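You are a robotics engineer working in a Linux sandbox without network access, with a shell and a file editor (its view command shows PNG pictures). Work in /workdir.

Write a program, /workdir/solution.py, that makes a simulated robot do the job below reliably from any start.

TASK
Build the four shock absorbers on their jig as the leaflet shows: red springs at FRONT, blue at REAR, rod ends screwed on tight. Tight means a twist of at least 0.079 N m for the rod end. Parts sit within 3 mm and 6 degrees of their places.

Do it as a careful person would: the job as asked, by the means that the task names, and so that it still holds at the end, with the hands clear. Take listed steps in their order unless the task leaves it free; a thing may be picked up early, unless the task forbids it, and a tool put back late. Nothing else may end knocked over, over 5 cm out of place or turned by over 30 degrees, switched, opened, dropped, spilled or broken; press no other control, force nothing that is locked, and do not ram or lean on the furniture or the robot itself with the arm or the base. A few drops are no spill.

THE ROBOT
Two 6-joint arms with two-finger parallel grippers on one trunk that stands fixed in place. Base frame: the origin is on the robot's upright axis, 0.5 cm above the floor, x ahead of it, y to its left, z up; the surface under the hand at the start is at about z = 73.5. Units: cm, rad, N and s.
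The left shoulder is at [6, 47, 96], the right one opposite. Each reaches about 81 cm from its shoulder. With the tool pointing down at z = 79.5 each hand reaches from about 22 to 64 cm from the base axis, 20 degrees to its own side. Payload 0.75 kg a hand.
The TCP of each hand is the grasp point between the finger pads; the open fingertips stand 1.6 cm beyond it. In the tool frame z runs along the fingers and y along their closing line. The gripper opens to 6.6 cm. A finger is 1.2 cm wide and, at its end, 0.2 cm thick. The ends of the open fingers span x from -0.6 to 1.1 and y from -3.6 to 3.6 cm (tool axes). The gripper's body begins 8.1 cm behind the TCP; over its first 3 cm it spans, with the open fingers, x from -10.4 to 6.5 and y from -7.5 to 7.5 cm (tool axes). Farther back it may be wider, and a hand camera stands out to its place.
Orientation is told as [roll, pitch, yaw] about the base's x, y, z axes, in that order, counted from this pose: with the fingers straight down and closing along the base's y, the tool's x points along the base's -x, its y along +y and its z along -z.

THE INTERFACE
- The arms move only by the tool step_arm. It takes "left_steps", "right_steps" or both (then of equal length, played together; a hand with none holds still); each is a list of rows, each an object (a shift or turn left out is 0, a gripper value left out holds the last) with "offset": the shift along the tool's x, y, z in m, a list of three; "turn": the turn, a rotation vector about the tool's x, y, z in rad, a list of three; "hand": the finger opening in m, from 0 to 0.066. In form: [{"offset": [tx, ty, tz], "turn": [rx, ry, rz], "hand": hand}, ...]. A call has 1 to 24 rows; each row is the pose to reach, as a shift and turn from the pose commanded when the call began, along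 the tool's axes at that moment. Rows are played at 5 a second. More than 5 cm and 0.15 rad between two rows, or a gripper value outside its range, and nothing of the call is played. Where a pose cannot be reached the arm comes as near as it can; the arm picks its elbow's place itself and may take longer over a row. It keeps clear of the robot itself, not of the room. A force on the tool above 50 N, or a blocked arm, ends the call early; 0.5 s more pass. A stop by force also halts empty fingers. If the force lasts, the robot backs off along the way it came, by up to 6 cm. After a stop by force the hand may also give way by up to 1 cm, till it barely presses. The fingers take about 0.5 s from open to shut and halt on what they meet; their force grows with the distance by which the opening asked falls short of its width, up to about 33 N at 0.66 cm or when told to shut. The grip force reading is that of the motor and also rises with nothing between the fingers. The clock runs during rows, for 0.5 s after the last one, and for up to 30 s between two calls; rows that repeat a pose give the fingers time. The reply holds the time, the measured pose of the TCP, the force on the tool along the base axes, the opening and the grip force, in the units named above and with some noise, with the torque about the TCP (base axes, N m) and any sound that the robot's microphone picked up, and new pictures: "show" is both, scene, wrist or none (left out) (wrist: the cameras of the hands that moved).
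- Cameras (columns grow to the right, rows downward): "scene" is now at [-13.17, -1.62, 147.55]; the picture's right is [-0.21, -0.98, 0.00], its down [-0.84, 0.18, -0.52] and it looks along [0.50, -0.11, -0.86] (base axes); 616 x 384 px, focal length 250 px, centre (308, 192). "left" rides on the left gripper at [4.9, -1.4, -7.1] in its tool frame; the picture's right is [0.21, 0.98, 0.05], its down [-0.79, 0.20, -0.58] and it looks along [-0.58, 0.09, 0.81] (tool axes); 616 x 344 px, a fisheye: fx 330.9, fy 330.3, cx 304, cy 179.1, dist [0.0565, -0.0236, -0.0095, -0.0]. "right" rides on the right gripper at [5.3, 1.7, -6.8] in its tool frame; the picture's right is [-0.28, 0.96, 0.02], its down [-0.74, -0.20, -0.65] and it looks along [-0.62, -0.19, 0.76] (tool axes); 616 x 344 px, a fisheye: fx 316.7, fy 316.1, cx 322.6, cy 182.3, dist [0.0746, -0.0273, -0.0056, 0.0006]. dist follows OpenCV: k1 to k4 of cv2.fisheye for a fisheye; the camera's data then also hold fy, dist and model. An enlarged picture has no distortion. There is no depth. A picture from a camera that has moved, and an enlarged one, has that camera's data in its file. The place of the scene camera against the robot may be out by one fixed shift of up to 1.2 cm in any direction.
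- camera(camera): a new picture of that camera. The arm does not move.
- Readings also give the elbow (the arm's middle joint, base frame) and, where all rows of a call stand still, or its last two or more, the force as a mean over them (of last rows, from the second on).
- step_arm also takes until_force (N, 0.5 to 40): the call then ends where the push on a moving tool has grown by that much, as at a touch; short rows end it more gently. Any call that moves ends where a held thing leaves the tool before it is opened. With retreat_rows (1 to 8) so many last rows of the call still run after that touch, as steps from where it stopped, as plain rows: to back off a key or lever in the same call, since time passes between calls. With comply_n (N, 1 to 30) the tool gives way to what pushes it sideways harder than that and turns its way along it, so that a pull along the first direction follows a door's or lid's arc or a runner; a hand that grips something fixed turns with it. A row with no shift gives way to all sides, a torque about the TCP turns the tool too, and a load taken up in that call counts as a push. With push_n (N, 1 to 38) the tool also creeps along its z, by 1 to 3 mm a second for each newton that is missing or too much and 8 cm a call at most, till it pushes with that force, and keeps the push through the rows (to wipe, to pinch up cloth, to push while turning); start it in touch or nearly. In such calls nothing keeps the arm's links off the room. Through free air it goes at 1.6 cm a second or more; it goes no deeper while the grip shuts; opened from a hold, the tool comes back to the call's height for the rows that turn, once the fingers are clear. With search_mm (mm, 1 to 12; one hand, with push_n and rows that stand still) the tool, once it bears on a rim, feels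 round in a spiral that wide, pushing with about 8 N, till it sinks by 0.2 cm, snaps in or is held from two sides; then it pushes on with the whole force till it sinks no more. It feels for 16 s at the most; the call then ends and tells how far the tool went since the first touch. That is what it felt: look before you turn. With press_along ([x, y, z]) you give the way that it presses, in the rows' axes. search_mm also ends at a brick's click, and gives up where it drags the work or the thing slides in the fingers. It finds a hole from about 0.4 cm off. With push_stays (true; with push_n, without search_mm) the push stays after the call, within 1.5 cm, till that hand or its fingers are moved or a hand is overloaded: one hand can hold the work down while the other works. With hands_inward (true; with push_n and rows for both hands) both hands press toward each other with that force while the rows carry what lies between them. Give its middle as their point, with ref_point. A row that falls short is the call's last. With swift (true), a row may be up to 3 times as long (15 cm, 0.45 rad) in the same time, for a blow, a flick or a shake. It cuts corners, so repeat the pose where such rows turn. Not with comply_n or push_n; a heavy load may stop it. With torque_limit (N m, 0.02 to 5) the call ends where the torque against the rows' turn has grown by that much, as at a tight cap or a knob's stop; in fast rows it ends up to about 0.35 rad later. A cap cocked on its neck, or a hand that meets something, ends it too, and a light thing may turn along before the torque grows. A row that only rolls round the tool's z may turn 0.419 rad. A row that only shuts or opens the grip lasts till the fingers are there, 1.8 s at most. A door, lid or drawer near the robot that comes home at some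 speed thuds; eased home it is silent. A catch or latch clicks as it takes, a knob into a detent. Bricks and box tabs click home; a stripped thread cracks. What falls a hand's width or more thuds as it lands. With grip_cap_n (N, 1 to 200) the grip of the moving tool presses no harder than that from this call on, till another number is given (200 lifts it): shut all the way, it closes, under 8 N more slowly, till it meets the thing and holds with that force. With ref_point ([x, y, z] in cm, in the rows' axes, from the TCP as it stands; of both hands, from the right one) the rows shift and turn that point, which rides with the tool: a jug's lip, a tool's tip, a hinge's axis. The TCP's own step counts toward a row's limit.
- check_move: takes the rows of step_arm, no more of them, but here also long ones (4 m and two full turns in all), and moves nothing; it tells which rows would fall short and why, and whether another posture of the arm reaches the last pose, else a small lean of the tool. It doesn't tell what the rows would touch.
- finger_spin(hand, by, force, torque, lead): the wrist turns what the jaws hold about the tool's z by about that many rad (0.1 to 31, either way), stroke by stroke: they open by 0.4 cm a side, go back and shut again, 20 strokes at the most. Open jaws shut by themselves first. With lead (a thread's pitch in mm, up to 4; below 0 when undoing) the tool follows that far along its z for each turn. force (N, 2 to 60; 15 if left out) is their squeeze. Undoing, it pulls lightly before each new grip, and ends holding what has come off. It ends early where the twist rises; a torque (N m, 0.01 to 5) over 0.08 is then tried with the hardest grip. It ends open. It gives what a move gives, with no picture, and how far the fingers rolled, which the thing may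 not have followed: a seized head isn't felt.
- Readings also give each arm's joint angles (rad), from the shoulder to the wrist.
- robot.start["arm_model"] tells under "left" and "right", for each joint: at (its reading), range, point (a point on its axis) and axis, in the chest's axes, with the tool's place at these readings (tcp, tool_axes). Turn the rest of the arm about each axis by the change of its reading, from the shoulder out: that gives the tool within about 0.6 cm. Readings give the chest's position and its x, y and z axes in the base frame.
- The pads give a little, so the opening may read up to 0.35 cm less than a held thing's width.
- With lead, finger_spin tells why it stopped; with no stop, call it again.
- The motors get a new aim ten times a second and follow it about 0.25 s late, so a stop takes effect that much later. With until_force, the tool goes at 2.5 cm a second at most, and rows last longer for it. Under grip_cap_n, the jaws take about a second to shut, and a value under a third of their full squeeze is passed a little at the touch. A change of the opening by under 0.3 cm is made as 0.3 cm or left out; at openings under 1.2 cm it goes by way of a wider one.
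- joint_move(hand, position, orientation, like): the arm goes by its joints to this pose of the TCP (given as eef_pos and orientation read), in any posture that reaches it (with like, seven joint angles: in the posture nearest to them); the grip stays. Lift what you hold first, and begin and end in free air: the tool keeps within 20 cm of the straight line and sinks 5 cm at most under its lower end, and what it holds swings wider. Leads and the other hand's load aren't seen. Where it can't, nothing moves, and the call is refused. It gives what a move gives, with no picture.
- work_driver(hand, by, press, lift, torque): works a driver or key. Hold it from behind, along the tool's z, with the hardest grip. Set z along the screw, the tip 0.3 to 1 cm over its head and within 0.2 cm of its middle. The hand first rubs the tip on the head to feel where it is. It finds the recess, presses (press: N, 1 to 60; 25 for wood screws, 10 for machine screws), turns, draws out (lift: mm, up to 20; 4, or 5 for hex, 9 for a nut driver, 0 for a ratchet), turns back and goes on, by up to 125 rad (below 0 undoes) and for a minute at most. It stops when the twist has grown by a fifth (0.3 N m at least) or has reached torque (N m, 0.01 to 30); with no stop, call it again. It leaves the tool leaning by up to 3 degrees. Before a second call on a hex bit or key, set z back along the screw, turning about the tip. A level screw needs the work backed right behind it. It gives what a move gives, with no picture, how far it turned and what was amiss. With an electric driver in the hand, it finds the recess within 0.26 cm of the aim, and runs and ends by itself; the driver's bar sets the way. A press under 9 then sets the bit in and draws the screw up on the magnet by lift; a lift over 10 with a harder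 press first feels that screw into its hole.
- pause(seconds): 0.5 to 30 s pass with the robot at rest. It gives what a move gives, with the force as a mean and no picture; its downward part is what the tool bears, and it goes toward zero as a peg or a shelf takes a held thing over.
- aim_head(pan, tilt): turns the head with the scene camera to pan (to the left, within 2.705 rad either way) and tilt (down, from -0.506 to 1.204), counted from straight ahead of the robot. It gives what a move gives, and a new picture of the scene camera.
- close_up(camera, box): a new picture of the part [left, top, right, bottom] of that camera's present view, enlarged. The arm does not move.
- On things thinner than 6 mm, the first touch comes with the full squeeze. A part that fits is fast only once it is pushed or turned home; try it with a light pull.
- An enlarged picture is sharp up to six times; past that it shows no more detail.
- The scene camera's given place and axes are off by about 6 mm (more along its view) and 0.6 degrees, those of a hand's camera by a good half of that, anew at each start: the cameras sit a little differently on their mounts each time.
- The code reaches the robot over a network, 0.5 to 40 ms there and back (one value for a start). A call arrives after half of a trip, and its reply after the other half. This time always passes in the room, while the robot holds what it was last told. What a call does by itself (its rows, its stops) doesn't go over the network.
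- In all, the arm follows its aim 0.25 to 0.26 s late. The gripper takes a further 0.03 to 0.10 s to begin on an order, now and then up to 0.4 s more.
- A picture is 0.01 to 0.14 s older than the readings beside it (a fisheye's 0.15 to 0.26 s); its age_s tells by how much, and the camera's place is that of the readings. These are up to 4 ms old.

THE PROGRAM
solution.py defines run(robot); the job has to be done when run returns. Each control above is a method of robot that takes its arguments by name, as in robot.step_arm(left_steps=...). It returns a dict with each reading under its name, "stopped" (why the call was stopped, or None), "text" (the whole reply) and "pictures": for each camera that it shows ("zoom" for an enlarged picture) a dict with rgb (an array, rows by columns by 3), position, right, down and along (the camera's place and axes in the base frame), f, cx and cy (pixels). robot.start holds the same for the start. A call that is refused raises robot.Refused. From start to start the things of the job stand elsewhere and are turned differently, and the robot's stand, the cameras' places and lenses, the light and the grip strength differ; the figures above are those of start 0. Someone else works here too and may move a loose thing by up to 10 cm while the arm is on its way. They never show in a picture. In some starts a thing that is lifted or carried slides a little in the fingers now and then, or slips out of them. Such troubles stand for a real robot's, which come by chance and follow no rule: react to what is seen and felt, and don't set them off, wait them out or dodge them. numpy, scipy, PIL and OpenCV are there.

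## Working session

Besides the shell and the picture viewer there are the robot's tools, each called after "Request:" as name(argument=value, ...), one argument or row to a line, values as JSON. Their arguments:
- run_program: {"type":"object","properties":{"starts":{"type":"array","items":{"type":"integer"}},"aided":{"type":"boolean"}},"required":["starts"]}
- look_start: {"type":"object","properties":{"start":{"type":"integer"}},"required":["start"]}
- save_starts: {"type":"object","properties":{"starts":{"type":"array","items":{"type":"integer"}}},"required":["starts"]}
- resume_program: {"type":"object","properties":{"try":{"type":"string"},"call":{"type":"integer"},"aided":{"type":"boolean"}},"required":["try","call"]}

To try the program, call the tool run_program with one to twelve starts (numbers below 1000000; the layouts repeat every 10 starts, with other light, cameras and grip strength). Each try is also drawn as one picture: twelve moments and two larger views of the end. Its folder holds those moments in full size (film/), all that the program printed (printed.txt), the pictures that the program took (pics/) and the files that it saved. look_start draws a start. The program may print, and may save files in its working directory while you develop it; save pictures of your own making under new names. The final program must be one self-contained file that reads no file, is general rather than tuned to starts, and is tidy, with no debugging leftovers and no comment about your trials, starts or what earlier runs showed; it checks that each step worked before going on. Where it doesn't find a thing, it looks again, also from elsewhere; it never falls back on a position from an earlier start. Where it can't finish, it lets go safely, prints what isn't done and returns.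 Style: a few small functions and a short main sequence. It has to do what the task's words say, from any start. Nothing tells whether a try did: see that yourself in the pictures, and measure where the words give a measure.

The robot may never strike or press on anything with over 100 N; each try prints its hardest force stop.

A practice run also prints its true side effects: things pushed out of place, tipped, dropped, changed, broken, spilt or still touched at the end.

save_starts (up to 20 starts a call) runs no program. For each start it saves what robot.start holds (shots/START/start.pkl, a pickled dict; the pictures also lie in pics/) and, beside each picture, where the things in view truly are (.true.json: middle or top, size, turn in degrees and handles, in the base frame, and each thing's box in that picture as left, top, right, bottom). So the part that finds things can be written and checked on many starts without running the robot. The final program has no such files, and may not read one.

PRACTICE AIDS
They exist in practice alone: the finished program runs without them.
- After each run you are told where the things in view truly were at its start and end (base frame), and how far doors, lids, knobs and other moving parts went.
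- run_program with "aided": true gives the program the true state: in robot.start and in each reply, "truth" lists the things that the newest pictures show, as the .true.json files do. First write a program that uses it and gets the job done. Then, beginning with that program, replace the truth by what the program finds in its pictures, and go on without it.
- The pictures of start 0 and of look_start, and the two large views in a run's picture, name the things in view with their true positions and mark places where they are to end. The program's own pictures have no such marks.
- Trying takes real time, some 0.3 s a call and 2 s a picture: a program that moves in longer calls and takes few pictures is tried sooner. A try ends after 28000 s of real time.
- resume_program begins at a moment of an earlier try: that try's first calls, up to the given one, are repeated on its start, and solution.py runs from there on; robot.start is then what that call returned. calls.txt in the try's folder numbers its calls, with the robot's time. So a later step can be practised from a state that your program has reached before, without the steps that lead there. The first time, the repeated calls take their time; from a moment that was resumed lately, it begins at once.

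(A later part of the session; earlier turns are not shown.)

```bash
cd /workdir; cat src/40* src/60*
```

```text
# ---------------------------------------------------------------- arms
# Postures count six joints so that the tool's axes are Rz Ry Ry Rz Ry Rz, with straight links.

JOINTS = [0, 1, 3, 4, 5, 6]
LEEWAY = np.array([0.15, 0.025, 0.15, 0.15, 0.15, 0.15])
STRAIGHTEST_ELBOW = 0.2
OPEN_WIDE, SHUT = 6.6, 0.1


class Arm:
    """An arm with its hand camera. Poses are true ones: the readings corrected by the calibration."""

    def __init__(self, robot, side):
        self.robot, self.side = robot, side
        model, self.lens = robot.start["arm_model"][side], robot.start["pictures"][side]
        shoulder, elbow, wrist = np.array(model["point"])[[1, 3, 5]]
        self.shoulder = shoulder + robot.start["chest position"]
        self.links = [norm(elbow - shoulder), norm(wrist - elbow), norm(model["tcp"] - wrist)]
        self.outward = np.sign(shoulder[1])
        self.signs = np.array([-self.outward, 1, 1, -self.outward, 1, -self.outward])
        self.zeros = np.array([0, 0.196, -0.196, 0, 0, 0])
        self.low, self.high = np.array(model["range"])[JOINTS].T + self.zeros + np.outer([0.4, -0.4], LEEWAY)
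        self.low[2] = STRAIGHTEST_ELBOW
        self.offsets, self.shift, self.trim = np.zeros(6), np.zeros(3), np.zeros((2, 6))
        self.note(robot.start)
        self.mount = inv(self.tool) @ camera_pose(self.lens)
        self.aim, self.load, self.squeezing = None, None, False

    def note(self, reply):
        """Takes over the readings of a reply."""
        self.reply, self.width = reply, reply[self.side + "_width"]
        angles = np.array(reply[self.side + "_joint angles"])[JOINTS] * self.signs + self.zeros
        axes = Rotation.from_euler("xyz", reply[self.side + "_orientation"]).as_matrix() @ FINGERS_DOWN
        finer = self.solutions(pose(reply[self.side + "_eef_pos"] + self.shift, axes))
        self.reading = next((q for q in finer if norm(q - angles) < 0.02), angles)

    @property
    def posture(self):
        return self.reading + self.offsets

    @property
    def tool(self):
        return self.forward(self.posture)

    @property
    def fingers(self):
        return Thing(fingers_shape(self.width), self.tool, 1.0)

    @property
    def held(self):
        return self.load.at(self.tool @ self.load.pose)

    @property
    def camera(self):
        return self.tool @ self.mount

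    @property
    def twist(self):
        return self.reply[self.side + "_ft_torque"][2]

    def hold(self, part):
        """Notes where the part in the fingers is."""
        self.load = part.at(inv(self.tool) @ part.pose)

    def elbow(self, q):
        return self.shoulder + self.shift + self.links[0] * rot_z(q[0]) @ rot_y(q[1]) @ UP

    def forward(self, q):
        forearm = rot_z(q[0]) @ rot_y(q[1] + q[2])
        axes = forearm @ rot_z(q[3]) @ rot_y(q[4]) @ rot_z(q[5])
        return pose(self.elbow(q) + self.links[1] * forearm[:, 2] + self.links[2] * axes[:, 2], axes)

    def solutions(self, tool):
        upper, lower, hand = self.links
        wrist = tool[:3, 3] - hand * tool[:3, 2] - self.shoulder - self.shift
        cosine = (wrist @ wrist - upper ** 2 - lower ** 2) / (2 * upper * lower)
        if abs(cosine) > 1:
            return []
        waist, bend = heading(wrist), np.arccos(cosine)
        lift = np.arctan2(norm(wrist[:2]), wrist[2]) - np.arctan2(lower * np.sin(bend), upper + lower * cosine)
        rest = rot_y(-lift - bend) @ rot_z(-waist) @ tool[:3, :3]
        return [np.array([waist, lift, bend, heading(flip * rest[:, 2]), flip * tilt(rest),
                          np.arctan2(flip * rest[2, 1], -flip * rest[2, 0])]) for flip in (1, -1)]

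    def inverse(self, tool, near=None):
        """The posture that reaches the pose, or None. With near, it continues that posture."""
        postures = [q for q in self.solutions(tool)
                    if np.all(q - self.offsets > self.low) and np.all(q - self.offsets < self.high)]
        if near is None:
            return min(postures, key=lambda q: abs(q[3]), default=None)
        return next((q for q in postures if np.abs(q - near).max() < 1.55), None)

    def limited(self, q):
        return np.clip(q, self.low + self.offsets, self.high + self.offsets)

    def balls(self, q, hand):
        """Balls round the forearm, the camera and the hand."""
        tool = self.forward(q)
        forearm = row_of_balls((*self.elbow(q), 5), (*apply(tool, -self.links[2] * UP), 4), 8)
        return np.vstack([placed(tool, np.vstack([hand, (*apply(self.mount, -0.6 * UP), 1.5)])), forearm])

    def body(self, q, width):
        """The arm as an obstacle."""
        return obstacle(self.balls(q, fingers_shape(width).balls))

    def command(self, q, directions):
        """The motor angles at which the soft joints come to rest in the posture, coming in these directions."""
        hand = self.forward(q)[:3, 2]
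        forearm, weight = rot_z(q[0]) @ rot_y(q[1] + q[2]), np.cross(UP, hand)
        lever = np.sin(q[1]) + 0.6 * np.sin(q[1] + q[2]) + 0.15 * hand @ rot_z(q[0])[:, 0]
        sag = [0, 4.5 + 17 * lever, 6, 11 * weight @ forearm[:, 2], 3 * weight @ forearm @ rot_z(q[3])[:, 1], 0]
        friction = np.array([2.0, 10 + 8.5 * abs(lever), 6.5, 2.3, 3, 2.2])
        trim = np.where(directions > 0, *self.trim) * np.abs(directions)
        return q - self.offsets + (directions * friction - sag) / 1000 + trim

    def jump(self, goal):
        """Goes straight through joint space, in legs so short that the robot takes no detour."""
        start = self.posture
        points = np.array([self.forward(q)[:3, 3] for q in np.linspace(start, goal, 9)])
        bulge = norm(points - np.linspace(points[0], points[-1], 9), axis=1).max()
        dip = points[[0, -1], 2].min() - points[:, 2].min()
        for q in np.linspace(start, goal, 2 + int(np.sqrt(max(bulge / 16, dip / 3))))[1:]:
            self.move_joints(q)

    def move_joints(self, q, halvings=4):
        angles = self.command(q, np.clip((q - self.posture) / 0.02, -1, 1))
        aim = self.forward(angles)
        try:
            self.note(self.robot.joint_move(
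                hand=self.side, position=(aim[:3, 3] - self.shift).tolist(),
                orientation=Rotation.from_matrix(aim[:3, :3] @ FINGERS_DOWN).as_euler("xyz").tolist(),
                like=np.insert((angles - self.zeros) * self.signs, 2, 0).tolist()))
        except self.robot.Refused as refusal:
            if halvings < 2: print("refused", self.side, self.posture, q, refusal)  # dev
            if not halvings:
                raise Setback(f"the {self.side} arm was refused: {refusal}") from None
            for leg in ((self.posture + q) / 2, q):
                self.move_joints(leg, halvings - 1)
        else:
            self.finish(aim)

    def finish(self, aim):
        """The commanded pose is known only after a call that ran through."""
        self.aim = None if self.reply["stopped"] or "out of reach" in self.reply["text"] else aim
        if self.reply["stopped"]:
            raise Setback(f"the {self.side} arm was stopped: {self.reply['stopped']}")

    def play(self, rows, aim, **options):
        try:
            self.note(self.robot.step_arm(**{self.side + "_steps": rows}, **options))
        except self.robot.Refused as refusal:
            self.aim = None
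            raise Setback(f"the {self.side} arm was refused: {refusal}") from None
        self.finish(aim)

    def follow(self, tools, free=True):
        """Plays a path of up to 20 poses. In free air, the miss at its end trims the friction model."""
        if self.aim is None:
            self.jump(self.posture)
        path = [self.posture]
        for tool in tools:
            path.append(self.inverse(tool, path[-1]))
            if path[-1] is None:
                raise Setback(f"the {self.side} arm cannot reach that far")
        steps = np.diff(path, axis=0)
        directions = np.sign(steps) * (np.abs(steps) * len(steps) > 0.001)
        aims = [self.forward(self.command(q, d)) for q, d in zip(path, [*directions, directions[-1]])]
        rows = [inv(self.aim) @ aim for aim in aims + aims[-1:]]
        rows = [{"offset": (row[:3, 3] / 100).tolist(), "turn": rotvec(row).tolist()} for row in rows]
        swift = any(norm(rotvec(b @ inv(a))) > 0.14 for a, b in zip([self.aim, *aims], aims))
        self.play(rows, aims[-1], swift=swift)
        if free:
            miss = np.clip(path[-1] - self.posture, -0.008, 0.008) * [0.4, 0.6, 0.4, 0.1, 0.2, 0.1]
            self.trim = np.clip(self.trim + miss * [directions[-1] > 0, directions[-1] < 0], -0.012, 0.012)

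    def slide(self, goal, step=1.0, free=True):
        """Goes along a straight line."""
        start = self.tool
        shift, turn = goal[:3, 3] - start[:3, 3], rotvec(goal @ inv(start))
        count = int(np.clip(max(norm(shift) / step, norm(turn) / 0.06) + 1.5, 1, 20))
        shares = np.sin(np.arange(1, count + 1) / count * np.pi / 2)
        self.follow([moved(start, share * shift, share * turn) for share in shares], free)

    def settle(self, goal, tolerance=0.12, tries=4):
        for _ in range(tries):
            self.slide(goal)
            if norm((goal - self.tool)[:3, 3]) < tolerance:
                break

    def rest(self):
        self.note(self.robot.pause(seconds=0.5))

    def grip(self, width, **options):
        self.squeezing = width == 0
        self.play([{"hand": width / 100}] * 2, self.aim, **options)

    def open(self, width):
        if abs(self.width - width) > 0.3:
            self.grip(width)

    def look(self, point, radius):
        """An enlarged picture of the hand camera that shows so much round the point."""
        local = apply(inv(self.camera), point)
        angle = np.arctan2(norm(local[:2]), local[2])
        pixel = (self.lens["cx"], self.lens["cy"]) + self.lens["f"] * angle * unit(local[:2])
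        size = np.clip(2 * self.lens["f"] * np.arctan(radius / norm(local)), 104, 336)
        reply = self.robot.close_up(camera=self.side, box=box_round(pixel, (size, size), self.lens))
        return View(reply["pictures"]["zoom"], self.camera)


class Head:
    """The scene camera, turned toward the table."""

    def __init__(self, robot, pan):
        self.robot = robot
        self.lens = robot.aim_head(pan=pan, tilt=0.85)["pictures"]["scene"]
        self.whole = View(self.lens, camera_pose(self.lens))

    def look(self, point, zoom=6.0):
        box = box_round(self.whole.project(point), self.whole.size / zoom, self.lens)
        return View(self.robot.close_up(camera="scene", box=box)["pictures"]["zoom"], self.whole.camera)

    def panorama(self, points):
        """One sharp picture that shows all the points, put together from enlarged ones."""
        width, height = self.whole.size
        pixels = self.whole.project(points)
        cells = np.unique(pixels[self.whole.shows(pixels)] * 6 // self.whole.size, axis=0).astype(int)
        rgb = cv2.resize(self.lens["rgb"], None, fx=6, fy=6)
        for column, row in cells:
            box = np.array([column * width, row * height, (column + 1) * width, (row + 1) * height])
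            tile = self.robot.close_up(camera="scene", box=(box / 6).tolist())["pictures"]["zoom"]
            place = rgb[box[1]:box[3], box[0]:box[2]]
            place[:] = np.clip(tile["rgb"] * np.median((place + 1.0) / (tile["rgb"] + 1.0), axis=(0, 1)), 0, 255)
        (left, top), (right, bottom) = cells.min(0) * self.whole.size, (cells.max(0) + 1) * self.whole.size
        return View({"rgb": rgb[top:bottom, left:right], "f": tile["f"], "cx": tile["cx"] + box[0] - left,
                     "cy": tile["cy"] + box[1] - top}, self.whole.camera)


# ---------------------------------------------------------------- the bench and free paths

ROBOT_DECK = obstacle([*row_of_balls((15, -70, 80.5, 3), (15, 70, 80.5, 3), 47),
                       *[(6, y, z, 8) for y in (47, -47) for z in (86, 95)]])


class Bench:
    """The robot and all that is known of the table before it."""

    def __init__(self, arms, head, jig):
        self.arms, self.head, self.jig, self.scale = arms, head, jig, jig.scale
        self.table, self.top, self.clutter = jig.point(-PLATE_THICKNESS)[2], None, obstacle([])
        self.loose, self.examined, self.doubted, self.strips, self.fixtures = [], [], [], [], [ROBOT_DECK]
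        self.stacks, self.tight, self.tried_grasps = [[] for _ in SOCKET_PLACES], [], []
        self.disturbed, self.sought_in_vain = set(), []

    def other(self, arm):
        return self.arms[arm is self.arms[0]]

    def parts(self, but=()):
        return [part for part in itertools.chain(self.loose, *self.stacks) if part not in but]

    def loose_parts(self, shape):
        return [part for part in self.loose if part.shape is shape]

    def things(self, but=()):
        things = self.jig, self.clutter, *self.strips, *self.fixtures, *self.parts()
        return [thing for thing in things if thing not in but]

    def missing(self, shape):
        return COUNTS[shape] - sum(part.shape is shape for part in self.parts() + [a.load for a in self.arms if a.load])

    def doubts(self, part):
        return sum(other.shape is part.shape and norm(other.middle - part.middle) < 1.5 for other in self.doubted)

    def on_top(self, point):
        row, column = (int(2 * (x - axis[0]) + 0.5) for x, axis in zip(point, TABLE_MAP))
        return 0 <= row < self.top.shape[0] and 0 <= column < self.top.shape[1] and self.top[row, column]

    def floor(self, point):
        """The height of what a part rests on there."""
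        for thing, height in (self.jig, PLATE_THICKNESS), *((strip, STRIP_HEIGHT) for strip in self.strips):
            if thing.contains(np.array([*point[:2], self.table + 0.3])):
                return self.table + height * self.scale
        return self.table

    def room(self, arm, width, things, load=None):
        """A function that tells how much of the wanted room the arm has in a posture. Fingertips need least."""
        obstacles, hand = np.vstack([thing.balls for thing in things]), fingers_shape(width).balls
        obstacles = obstacles[norm(obstacles[:, :3] - arm.shoulder, axis=1) < 88]
        if load is not None:
            hand = np.vstack([hand, load.balls])

        def clearance(q, extra=0.0):
            balls = arm.balls(q, hand)
            centres, radii = balls[:, :3], balls[:, 3]
            beside = (cdist(centres, obstacles[:, :3]) - obstacles[:, 3]).min(1)
            below = centres[:, 2] - self.table + 0.5 * (radii < 0.7)
            return np.min((np.minimum(beside, below) - radii) / (extra + 0.35 + 0.5 * np.minimum(radii, 2)))
        return clearance

    def room_now(self, arm):
        other = self.other(arm)
        things = [*self.things(), other.body(other.posture, other.width), *([other.held] if other.load else [])]
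        return self.room(arm, arm.width, things, arm.load)

    def travel(self, arm, goal):
        """Takes the arm to a posture, lifting it as far as the way needs."""
        room, ends = self.room_now(arm), np.array([arm.tool, arm.forward(goal)])[:, :3, 3]

        def lifted(q, angle):
            return arm.limited(q + angle * np.array([0, -1, 0, 0, np.cos(q[3]), 0]))

        def drawn_in(q, angle):
            return arm.limited(q + angle * np.array([0, -0.9, 1, 0, 0, 0]))

        def margin(route):
            postures = [q for a, b in zip(route, route[1:]) for q in np.linspace(a, b, int(20 * norm(b - a)) + 4)]
            distances = [norm(ends - arm.forward(q)[:3, 3], axis=1).min() for q in postures]
            return min(room(q, min(3.5, 0.2 * far)) for q, far in zip(postures[1:], distances[1:]))

        lifts = sorted(itertools.product((0, 0.12, 0.25, 0.45), repeat=2), key=sum)
        vias = [[lifted(q, angle) for q, angle in zip((arm.posture, goal), angles) if angle] for angles in lifts]
        vias += [[drawn_in(arm.posture, first), lifted(drawn_in(goal, second), 0.2)]
                 for first, second in grid([0.3, 0.6, 1], [0, 0.5, 1])]
        vias += [[np.r_[parked(arm)[0] * share + q[0] * (1 - share), lifted(q, angle)[1:]] for q in (arm.posture, goal)]
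                 for share, angle in grid([0.2, 0.5], [0.1, 0.3])]
        routes = []
        for via in vias:
            routes.append(([*via, goal], margin([arm.posture, *via, goal])))
            if routes[-1][1] >= min(1, room(goal)):
                break
        route, best = best_first(routes)[0]
        if best < 0.6: print("  narrow way", arm.side, round(best, 2), SPY.n)  # dev
        if best < min(room(arm.posture), 0):
            raise Setback(f"the {arm.side} arm finds no free way")
        for posture in route:
            arm.jump(posture)

    def park(self, arm):
        if norm(arm.posture - parked(arm)) > 0.1:
            self.travel(arm, parked(arm))

    def go(self, arm, tool):
        """Travels to a pose, sending the other arm away if it is idle and near."""
        goal, other = arm.inverse(tool), self.other(arm)
        if goal is None:
            raise Setback(f"the {arm.side} arm cannot reach that far")
        way = np.vstack([arm.body(q, arm.width).balls for q in np.linspace(arm.posture, goal, 6)[1:]])
        if not other.squeezing and gap(way, other.body(other.posture, other.width).balls) < 7:
            self.park(other)
        self.travel(arm, goal)

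    def watch(self, arm, point, wanted, postures):
        """Brings the hand camera as near as it can to a view (azimuth, elevation, distance) of the point,
        out of the way of the other arm in these postures."""
        other = self.other(arm)
        bodies = [other.body(q, other.width + 1.5) for q in postures]
        room = self.room(arm, OPEN_WIDE, self.things() + bodies)
        screens = np.vstack([thing.balls for thing in self.parts() + bodies[:1]])
        screens = screens[norm((screens[:, :3] - point)[:, :2], axis=1) > 3.5]
        changes = grid(span(3.1, 0.2), np.arange(0, 0.7, 0.15), np.arange(0, 41, 8))
        drawbacks = norm([np.tan(changes[:, 0]), 0.2 * changes[:, 0], 2 * changes[:, 1], 0.025 * changes[:, 2]], axis=0)
        for change in changes[np.argsort(drawbacks)]:
            tool = viewpoint(arm, point, *(change + wanted))
            posture, ray = arm.inverse(tool), row_of_balls((*point, 1.4), (*(tool @ arm.mount)[:3, 3], 0.5), 20)
            if posture is not None and posture[2] > 0.55 and gap(ray, screens) > 0 and room(posture, 3) > 1:
                arm.open(OPEN_WIDE)
                self.travel(arm, posture)
                if np.min(drawbacks[np.all(changes == change, 1)]) > 1: print("  watch", change)  # dev
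                return arm.rest()
        raise Setback(f"the {arm.side} camera gets no view")
```

```bash
cd /workdir; cat src/30*; cat mk.sh; cat dev/x.py dev/m7.py dev/m5.py; head -c 1500 dev/state.py
```

```text
# ---------------------------------------------------------------- pictures

RAY_STEPS = np.r_[np.geomspace(0.06, 1.5, 14), np.arange(1.8, 12, 0.4)]
# Shares of an outline that meet edges in a picture.
FAINTLY, FAIRLY, CLEARLY = 0.3, 0.4, 0.55


def best_first(pairs):
    return sorted(pairs, key=lambda pair: -pair[1])


def camera_pose(picture):
    axes = np.c_[picture["right"], picture["down"], picture["along"]]
    return pose(picture["position"], Rotation.from_matrix(axes).as_matrix())


def box_round(pixel, size, picture):
    """A box of that size round the pixel, pushed inside the picture."""
    half = np.array(size) / 2
    centre = np.clip(pixel, half, np.array(picture["rgb"].shape[1::-1]) - half)
    return np.r_[centre - half, centre + half].tolist()


class View:
    """An enlarged picture and the pose of its camera."""

    def __init__(self, picture, camera):
        self.camera = camera
        self.focal, self.centre = picture["f"], np.array([picture["cx"], picture["cy"]])
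        self.rgb = picture["rgb"]
        self.size = np.array(self.rgb.shape[1::-1])
        self.image = cv2.GaussianBlur(20 * np.sqrt(self.rgb.astype(np.float32) + 10), (0, 0), 0.9)
        self.noise = max(np.median(norm(self.image[::3, 2:] - self.image[::3, :-2], axis=2)), 0.8)
        self.maps = {}

    def project(self, points):
        local = (points - self.camera[:3, 3]) @ self.camera[:3, :3]
        return local[..., :2] / np.maximum(local[..., 2:], 0.01) * self.focal + self.centre

    def shows(self, pixels):
        return np.all((pixels > 3) & (pixels < self.size - 4), axis=-1)

    def on_level(self, pixels, height):
        """The points at that height which these pixels show."""
        rays = np.c_[(np.atleast_2d(pixels) - self.centre) / self.focal, np.ones(np.size(pixels) // 2)]
        rays = rays @ self.camera[:3, :3].T
        return self.camera[:3, 3] + rays * (height - self.camera[2, 3]) / rays[:, 2:]

    def hidden(self, points, things):
        rays = points[:, None] + RAY_STEPS[:, None] * unit(self.camera[:3, 3] - points)[:, None]
        return np.any([thing.contains(rays).any(1) for thing in things], axis=0)

    def outline(self, thing, others=()):
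        """Points and tangents of the thing's edges that no solid hides."""
        edges = thing.shape.edges
        points = apply(thing.pose, edges[:, :3] * thing.scale)
        tangents, radius = edges[:, 3:6] @ thing.pose[:3, :3].T, edges[:, 6:] * thing.scale
        toward = self.camera[:3, 3] - points
        toward -= tangents * np.sum(toward * tangents, 1, keepdims=True)
        ratio = np.clip(radius / norm(toward, axis=1, keepdims=True), -1, 1)
        points += radius * (np.cross(tangents, unit(toward)) * np.sqrt(1 - ratio ** 2) + unit(toward) * ratio)
        keep = (np.abs(ratio[:, 0]) < 1) & ~self.hidden(points, [thing, *others])
        return points[keep], tangents[keep]

    def normals(self, points, tangents):
        along = unit(self.project(points + 0.01 * tangents) - self.project(points))
        return along[:, ::-1] * [-1, 1]

    def gradients(self):
        """How surely each pixel lies on an edge, and twice the angle of that edge's normal."""
        dx, dy = (cv2.Sobel(self.image, -1, *order, scale=0.25 / float(self.noise)) for order in ((1, 0), (0, 1)))
        xx, yy, xy = (np.einsum("ijk,ijk->ij", a, b) for a, b in ((dx, dx), (dy, dy), (dx, dy)))
        return (xx + yy) / (xx + yy + 16), np.arctan2(2 * xy, xx - yy)

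    def edge_maps(self, slack):
        """For eight directions, how surely an edge lies within some pixels, in percent."""
        if slack not in self.maps:
            (strength, direction), maps = self.gradients, np.zeros((8, *self.size[::-1] + 2), np.int8)
            disc = cv2.getStructuringElement(cv2.MORPH_ELLIPSE, (2 * slack + 1,) * 2)
            for k in range(8):
                edges = strength * np.maximum(200 * np.cos(direction - k * np.pi / 4) - 100, 0)
                maps[k, 1:-1, 1:-1] = cv2.GaussianBlur(cv2.dilate(edges, disc), (0, 0), 0.7 * slack) + 0.5
            self.maps[slack] = maps - ((maps.sum(0, np.int16) + 8) // 16).astype(np.int8)
        return self.maps[slack]

    def scan(self, thing, shifts, slack, others=(), samples=120):
        """How well the thing's outline, as far as it is in view, meets the picture's edges at each of the shifts."""
        points, tangents = self.outline(thing, others)
        shown = np.flatnonzero(self.shows(self.project(points)))
        if len(shown) < 12:
            return -1e-6 * norm(shifts, axis=1)
        chosen = shown[np.linspace(0, len(shown) - 1, min(samples, len(shown))).astype(int)]
        bins = np.round(heading(self.normals(points[chosen], tangents[chosen]).T) * 8 / np.pi).astype(int) % 8
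        points, shifts = apply(inv(self.camera), points[chosen]), shifts @ self.camera[:3, :3]
        maps, scores = self.edge_maps(slack), []
        for some in np.array_split(shifts.astype(np.float32), len(shifts) // 500 + 1):
            *across, depth = some.T[:, :, None] + points.T.astype(np.float32)[:, None]
            u, v = (np.clip(x / depth * float(self.focal) + float(centre + 1.5), 0, int(size) + 1).astype(int)
                    for x, centre, size in zip(across, self.centre, self.size))
            scores.append(maps[bins, v, u].mean(1) / 100)
        return np.concatenate(scores)

    def best_shift(self, thing, shifts, *options):
        """The thing at the best of the shifts, and its score."""
        scores = self.scan(thing, shifts, *options)
        return thing.shifted(shifts[scores.argmax()]), scores.max()

    def crossings(self, pixels, normals, reach):
        """Offsets and weights of the picture's edges along the normals."""
        steps = np.arange(-reach - 2, reach + 3)
        lines = (pixels[:, None] + steps[:, None] * normals[:, None]).astype(np.float32)
        colours = cv2.remap(self.image, lines, None, cv2.INTER_LINEAR, borderMode=cv2.BORDER_REPLICATE)
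        slope = norm(colours[:, 2:] - colours[:, :-2], axis=2) / self.noise
        before, peak, after = slope[:, :-2], slope[:, 1:-1], slope[:, 2:]
        offsets = steps[2:-2] + np.clip(0.5 * (before - after) / np.minimum(before - 2 * peak + after, -1e-6), -1, 1)
        return offsets, (peak > before) * (peak >= after) * peak ** 4 / (peak ** 4 + 3.5 ** 4)

    def fit(self, thing, others=(), reach=6.0, sigma=(1, 1, 1, 0.1, 0.1, 0.1), centre=None):
        """The thing moved so that its outline lies on the picture's edges, and the share that does.

        sigma tells how far it may be shifted and turned, reach how many pixels it may be off."""
        centre = thing.pose[:3, 3] if centre is None else centre
        prior, change, fitted = np.diag(1 / np.square(sigma)), np.zeros(6), thing
        for width in np.geomspace(reach, 0.8, 2 + int(np.log2(reach))):
            points, tangents = self.outline(fitted, others)
            inside = self.shows(self.project(points))
            if inside.sum() < 12:
                return thing, 0.0
            points, normals = points[inside], self.normals(points[inside], tangents[inside])
            pixels = self.project(points)
            offsets, strength = self.crossings(pixels, normals, int(3 * width) + 1)
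            slope = np.array([np.sum((self.project(points + 1e-3 * axis) - pixels) * normals, 1)
                              for axis in np.eye(3)]).T / 1e-3
            jacobian, step = np.c_[slope, np.cross(points - centre - change[:3], slope)], np.zeros(6)
            for _ in range(12):
                match = strength * np.exp(-0.5 * ((offsets - (jacobian @ step)[:, None]) / width) ** 2)
                weights = match / (match.sum(1, keepdims=True) + 0.3) / width ** 2
                step = np.linalg.solve(jacobian.T * weights.sum(1) @ jacobian + prior,
                                       jacobian.T @ np.sum(weights * offsets, 1) - prior @ change)
            change += step
            fitted = thing.at(moved(thing.pose, change[:3], change[3:], centre))
        return fitted, match.max(1).sum() / max(len(points), 25)

    def sweep(self, thing, radius, layer=0.0):
        """Shifts across the line of sight to the thing, and how many pixels they lie apart."""
        ray = thing.middle - self.camera[:3, 3]
        pixel = norm(ray) / self.focal
        slack = int(np.clip(radius / pixel / 15, 2, 5))
        across = span(radius, slack * pixel)
        return grid([layer], across, across) @ np.linalg.svd(ray[None])[2], slack

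    def offset(self, things, radius, others=()):
        """The shift at which the things, moved together, best meet the picture's edges."""
        shifts, slack = self.sweep(things[0], radius)
        return shifts[sum(self.scan(thing, shifts, slack, [*things, *others]) for thing in things).argmax()]

    def find(self, thing, radius, others=(), depth=0.0, **options):
        """As fit, for a thing that may be so far off across the line of sight and along it."""
        fits = []
        for layer in span(depth, 0.03 * norm(thing.middle - self.camera[:3, 3])):
            shifts, slack = self.sweep(thing, radius, layer)
            fits.append(self.fit(self.best_shift(thing, shifts, slack, others)[0], others, 2 * slack, **options))
        return best_first(fits)[0]

    def seek(self, thing, radius, others=(), **options):
        """As find, but where the thing does not show clearly it searches farther."""
        near = self.find(thing, radius, others, **options)
        far = near if near[1] > CLEARLY else self.find(thing, 3 * radius, others, radius, **options)
        return far if far[1] > max(near[1], FAIRLY) + 0.1 else near


#!/bin/sh
cd /workdir && cat src/[0-8]*.py dev/spy.py "$@" > solution.py
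LIMIT=400; IDLE=100
def begin(robot):
    b = restore(robot, STATE)
    for a in b.arms: a.offsets[:] = 0; a.shift[:] = 0; a.note(robot.start); a.aim = None; a.load = None
    return b.arms
def truth(robot, tag, cam='right'):
    r = robot.camera(camera=cam)
    builtins.print(tag, [(t['name'][:3], t['centre'], t['tilt'], t['yaw']) for t in r['truth'] if abs(t['centre'][1] + 2.2) < 3 and abs(t['centre'][0] - 49.6) < 3])
def sound(a): return [l for l in a.reply['text'].split('\n') if not l.startswith(('clock', 'left_', 'right_', 'chest', 'head'))]
def now(a):
    T = {t['name'][:3]: t for t in a.reply['truth'] if abs(t['centre'][1] + 2.2) < 3 and abs(t['centre'][0] - 49.6) < 3}
    return np.array([[*T[k]['centre'], T[k]['tilt'], T[k]['yaw']] for k in ('pre', 'dam')]) if len(T) > 1 else np.zeros((2, 5))
def trials(robot, n, depth, release, seed=0, side=0.0):
    L, R = begin(robot); t0 = R.tool; rng = np.random.default_rng(seed)
    L.grip(1.74); L.slide(backed(L.tool, 8)); robot.camera(camera='right')
    for k in range(n):
        R.slide(moved(t0, (*rng.normal(0, side, 2), depth)), .5, free=False); a = now(R); p = R.tool
        release(R); b = now(R)
        builtins.print('%d z%.1f t%d,%d>%.1f y%d,%d h%.1f|' % (k, a[0, 2], a[0, 3], a[1, 3], b[0, 2], *(b - a)[:, 4], norm((R.tool - p)[:3, 3])), end=' ')
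        if abs(b[1, 2] - 81.2) > .15 or b[1, 3] > 6: return builtins.print('JUMP', a, b)
        R.slide(raised(t0, -.6), .5, free=False); R.grip(0, grip_cap_n=200); R.slide(raised(t0, max(depth, -.3) + .4), .7, free=False)
LIMIT=420
def main(robot):
    L, R = begin(robot); t0 = R.tool; l0 = L.tool; rng = np.random.default_rng(5); robot.camera(camera='right')
    for deep in (1.0, 0):
        L.grip(1.74); L.settle(backed(l0, -deep)); L.grip(0, grip_cap_n=12); builtins.print('\npinch', L.width, (L.tool - l0)[:3, 3])
        for k in range(24):
            R.slide(moved(t0, (*rng.normal(0, .12, 2), -.9), rng.uniform(0, .1) * UP, about=apply(t0, PINCH)), 1.5, free=False); a = now(R)
            R.grip(4.4); b = now(R)
            builtins.print('%d,%d:%d' % (10 * (a[0, 2] - 78.25), a[1, 3], wrap((b - a)[0, 4], 360)), end=' ')
            if k % 2: L.grip(1.74); b = now(L); L.grip(0)
            if abs(b[1, 2] - 81.2) > .25 or b[1, 3] > 8 or L.width < .2: return builtins.print('JUMP', k, L.width, a, b)
            R.grip(0, grip_cap_n=200)
LIMIT=4000; IDLE=200
def main(robot):
    job(robot); print('! done')
STATE=b'eJzt3AlYE9faB/BBFhG9Fq3a1DVUtFGRRkDckDMXVJBNBLVaRQkQDIqAYVERW7QK2qausVbccF9qta6tVjlB1LrgrliXIiqIiOK+o3zZJu1ETl64xa/e3vP2ecqT/Oeceec3kzkEiKkW8/0fMNqapBQpLCTyMfHKEKVI+yA+KkKqVFhESyMTtF9i4pWa563jYuOjEqJiY5SKJjGJY+ImOI4Ij5VLHcckRidESeRyyQSlot4IuTQ8NiY+QZ4YnqCcp1RYardUKmrHROg2maf0ZaYpPc3ClOnKIKXI18zXfJpSVk9hGZEwIU6qGVIrsqtyxnRdaq4wc1MGBAT4VKhL+z9fJkEZNsNTYHN+ZVzPr7qzx3LV5deR7al54s4wVqmOFZbyqJGyBKWsrqy+Zm8y2z/vS6Ae7XRjU5vCL/Pwyta7ytMf3UFzj37hjSdNwtrRFhGx42JMDA62XDm3u1kx+ujVk8SCxafQkLSueQfGFCLdriXRsTEjTYw+nJS1rOkn19FTqxHf+TXORa+lTwsly2/qdm0WqfRi5T2cNaWoFT5e/Sg+L1JT6kcT1I+krPakqZE0j+SdFqorQ91xVHxlh2uh26dwlP/DmcEJ29Hx6afzC+rOwxNK2nay3piCy9ffP+0fxur2bTkmNkIarT5VkVHxMukE9SVgKRkpHRGv9ELHHu7svfxItsJcPjJMGZCosI6XxSZGR0jlJo5Td3UJ2JzHomGzpnixYzVniBmsP0HRUTGjtVecrI7CKj5cEi2Rq8+9rDH/7Ms+fPPce1oXe/X8rvECd1aZpt5K5isL8LR+Pbo0y7Ki55+f2hSxTHXymbPuKamidmxiwjiJPEKf6rq7h7SpwjI+aqT6Kn/zYKx0ByPWb465YUZfjZ/XgyZL5bHwrAzjU69Wh/Qmh5H+K2YIpZ3VPDp2nIk5GydM7Bv+qLZq9tMN8+vg5zhDc4UsPIy454/1CDg1Z1g55h7rrniZ+vUCT8rumTOh8L20J6hVH+tZrsetWO75oSPstxc1NzM81k5aOzYyMl6aYArg+9mLVntlytHBhi3dctanYPZy6Ifrm/vg3jvqjR7YcC2+dfHCXN9ri/ANyelOscwW/SssXhYVaerFfdOhldeS7zBqEBcf8HmrLUg07FSrKcIc/Ys7QR41ppLBtXyt0rTDQ0n6NVW6gxgXFZEgU7+Em0bqXt615VJJRFSldw5Oq7z/bpwT9Qh3lxy5d/DeI1QQZxPNLr6Gftj4uuXr7DJ0S+h73q7vHTTT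75MTw2VPDa/qxJhK7w2+FroDTq1fLM5ouisP1eq29UK/72/gtNEH3d+fdh2PcTuWvHxBY/Z4yINXFUV30DWUlZuXcRp1ydqakio9ghgfedCUonL8sg76rlX5MvSz2d56O5SF+ECKZ8/tE2+iTS8Pi+YFtlSZ5rinO6vmkkpPyx9dxo3cvvynnGu4/ZDWQ5ZsPY2KIi9/0arjTfTjmikXe7/yYBF758Qx
```

```bash
cd /workdir; ls runs | tr '\n' ' ' | tail -c 1500; echo; for r in runs/05[1-6]*; do grep -h "pinch" $r/log.txt 2>/dev/null | sed "s#^#$(basename $r | cut -c1-3,10-)#" ; done | awk '{$2=""; printf "%s |", $0} NR%3==0{print ""}' | head -60; grep -n "^ROD\b\|^ROD =\|def middle" -A3 src/20*; cat runs/058_start85/printed.txt
```

```text
t3 035_start3 036_start41 036_start42 036_start44 036_start47 037_start41 038_start41 039_start41 040_start3 040_start41 040_start44 040_start51 041_start41 041_start46 041_start48 041_start49 042_start41 042_start46 042_start48 042_start49 043_start41 043_start46 043_start48 043_start49 044_start41 044_start46 044_start48 044_start49 045_start41 045_start46 045_start48 045_start49 046_start41 046_start46 046_start48 046_start49 047_start10 047_start13 047_start15 047_start19 048_start10 048_start13 048_start15 048_start19 049_start12 049_start16 049_start18 049_start19 050_start100 050_start101 050_start102 050_start103 050_start104 050_start105 050_start106 050_start107 050_start108 050_start109 050_start112 050_start117 051_start52 051_start53 051_start54 051_start56 051_start57 051_start58 051_start59 051_start61 052_start62 052_start63 052_start64 052_start65 052_start66 052_start67 052_start68 052_start69 052_start70 052_start71 053_start11 053_start12 053_start17 053_start47 053_start52 053_start57 053_start61 053_start67 053_start7 054_start12 055_start12 056_start72 056_start73 056_start74 056_start75 056_start76 056_start77 056_start78 056_start79 056_start80 056_start81 056_start82 056_start87 057_start81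 058_start83 058_start84 058_start85 058_start86 058_start88 058_start89 058_start90 058_start91 058_start92 058_start97 059_start84 060_start84 061_start84 062_start84 063_start84 064_start84 065_start84 066_start84 067_start84 068_start84 069_start84 070_start84 
05152  [ 0.05 -0.03 0.06] 0.29 309 |05152  [ 0.38 -0.32 0.05] 0.26 359 |05152  [ 0.08 -0.06 0.05] 0.32 407 |
05153  [ 0.54 -0.2 0.07] 0.29 306 |05153  [ 0.04 -0.22 0.05] 0.31 355 |05153  [ 0.31 -0.51 0.04] 0.26 408 |
05153  [ 0.23 -0.24 -0. ] 0.29 454 |05154  [ 0.08 -0.07 0.08] 0.36 427 |05154  [ 0.06 -0.08 0.07] 0.34 477 |
05154  [ 0.02 -0.04 0.11] 0.38 530 |05154  [ 0.08 0.03 -0.1 ] 0.34 576 |05156  [0.4 0.3 0.05] 0.27 420 |
05156  [ 0.25 -0.03 -0.08] 0.3 473 |05156  [0.3 0. 0.17] 0.31 547 |05156  [ 0.98 0.43 -0. ] 0.31 597 |
05158  [ 0.73 -0.43 0.11] 0.32 416 |05158  [ 0.1 -0.04 0.01] 0.29 467 |05158  [0.52 0.46 0.03] 0.29 759 |
05159  [0.3 0.13 0.02] 0.32 356 |05159  [0.13 0.08 0.1 ] 0.32 405 |05159  [ 0.08 0.1 -0.06] 0.32 461 |
05159  [ 0.08 -0.15 -0.04] 0.32 514 |05161  [ 0.26 -0.46 0.06] 0.33 415 |05161  [ 0.12 -0.1 0.06] 0.33 461 |
05161  [-0.26 -0.15 0.08] 0.31 507 |05262  [0.47 0.14 0.01] 0.31 323 |05262  [0.77 0.21 0.02] 0.31 375 |
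05262  [ 0.05 0.06 -0.03] 0.31 429 |05263  [-0. 0.05 -0. ] 0.3 329 |05263  [-0.01 0.02 0.06] 0.27 375 |
05263  [ 0.07 -0.15 -0.06] 0.27 423 |05263  [ 0.34 -0. 0.07] 0.3 471 |05264  [-0.08 -0.26 0.12] 0.36 371 |
05264  [0.54 0.34 0.09] 0.32 419 |05264  [ 0.01 -0.03 0.03] 0.36 470 |05264  [0.78 0.59 0.05] 0.36 521 |
05265  [ 0.13 -0.08 0.05] 0.31 364 |05265  [ 0.13 -0.1 0.08] 0.31 409 |05265  [ 0.06 -0.07 0.07] 0.27 456 |
05266  [0.09 0.02 0.04] 0.28 467 |05266  [ 0.13 -0. -0.02] 0.31 515 |05266  [ 0.69 -0.1 0.19] 0.31 583 |
05266  [0.44 0.22 0.03] 0.31 633 |05268  [ 0.34 -0.33 0.15] 0.3 410 |05268  [0.47 0.05 0.13] 0.31 462 |
05268  [ 0.09 -0.12 0.09] 0.31 506 |05268  [0.97 0.8 0.18] 0.34 550 |05269  [0.2 0.07 0.06] 0.31 380 |
05269  [ 0.64 -0.32 0.25] 0.32 431 |05269  [ 0.05 -0.02 0.02] 0.31 479 |05269  [ 0.26 -0.24 -0.01] 0.31 529 |
05270  [-0.05 -0.27 0. ] 0.31 375 |05270  [ 0.04 -0.19 0.01] 0.29 422 |05270  [ 0.03 -0.11 -0.02] 0.32 466 |
05270  [-0.05 -0.08 0.1 ] 0.31 513 |05271  [ 0.08 -0.16 0.08] 0.31 372 |05271  [ 0.02 -0.02 0.1 ] 0.33 419 |
05271  [-0.55 0.53 0.06] 0.33 472 |05311  _steady(bench, arm, socket, tool, tip): print('! pinched', socket); return True |05311  [ 0.41 -0. 0.03] 0.32 239 |
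05311!  2 |05312  _steady(bench, arm, socket, tool, tip): print('! pinched', socket); return True |05312  [-0.24 -0.49 0.05] 0.31 320 |
05312!  2 |05352  _steady(bench, arm, socket, tool, tip): print('! pinched', socket); return True |05352  [ 0.35 0.36 -0.01] 0.29 263 |
05352!  2 |05361  _steady(bench, arm, socket, tool, tip): print('! pinched', socket); return True |05361  [ 0.14 -0.47 0.06] 0.31 231 |
05361!  2 |05672  [-0.12 -0.14 0.18] 0.29 375 |05672  [0.18 0.17 0. ] 0.29 422 |
05672  [0.32 0.37 0.22] 0.31 477 |05673  [-0.04 0.11 0.03] 0.3 324 |05673  [0.31 0.1 0.04] 0.32 378 |
05673  [-0.57 -0.89 0.09] 0.28 429 |05673  [-0.21 -0.07 0. ] 0.28 473 |05674  [0.1 0.01 0.12] 0.38 412 |
05674  [ 0.01 -0.02 0.12] 0.34 471 |05674  [ 0.1 -0. 0.1] 0.38 519 |05674  [0.13 0.06 0.03] 0.34 569 |
05675  [ 0.04 -0.18 0.06] 0.32 329 |05675  [ 0.35 -0.43 -0.06] 0.28 380 |05675  [-0.19 -0.91 0.12] 0.32 435 |
05675  [ 0.05 -0.13 0.13] 0.32 485 |05677  [-0.32 -0.03 -0.1 ] 0.38 407 |05678  [0.14 0.01 0.06] 0.26 415 |
05678  [-0.1 -0.19 0.16] 0.29 464 |05678  [0.31 0.01 0.1 ] 0.26 511 |05678  [0.07 0.02 0.09] 0.29 558 |
05679  [0.38 0.39 0.07] 0.34 370 |05679  [0.08 0.24 0.24] 0.31 428 |05679  [ 0.04 -0.25 0.06] 0.31 482 |
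05679  [0.94 0.5 0.1 ] 0.31 532 |05680  [-0.09 -0.08 -0.11] 0.31 367 |05680  [-0.08 -0.09 -0.03] 0.31 415 |
05680  [-0.08 -0.17 -0.14] 0.31 462 |05680  [-0.2 -0.19 0.09] 0.31 506 |05681  [-0.2 -0.21 0.05] 0.3 420 |
05681  [-0.01 -0.19 0.04] 0.27 470 |05681  [ 0.09 -0.05 0.02] 0.3 516 |05682  [ 0.05 -0.03 0.03] 0.29 323 |
05682  [-0.35 -0.18 0.03] 0.31 374 |05682  [-0.12 0.81 0.1 ] 0.26 424 |05687  [-0.05 0.03 -0.18] 0.34 386 |
79:    def middle(self):
80-        return self.point(self.shape.height / 2)
81-
82-    @property
--
185:ROD = Shape("damper's rod", [DAMPER.edges[DAMPER.edges[:, 2] > 5.5]], DAMPER.solids, DAMPER.balls)
186-EYE = Shape("eye", [cylinder(*DAMPER_STEPS[0]), *eye_edges(DAMPER_EYE, 0.585, 0.433)], DAMPER.solids, DAMPER.balls)
187-
188-
Setback: no hand gets hold of the damper so that it can be fitted
Setback: the cup does not show in its seat
```

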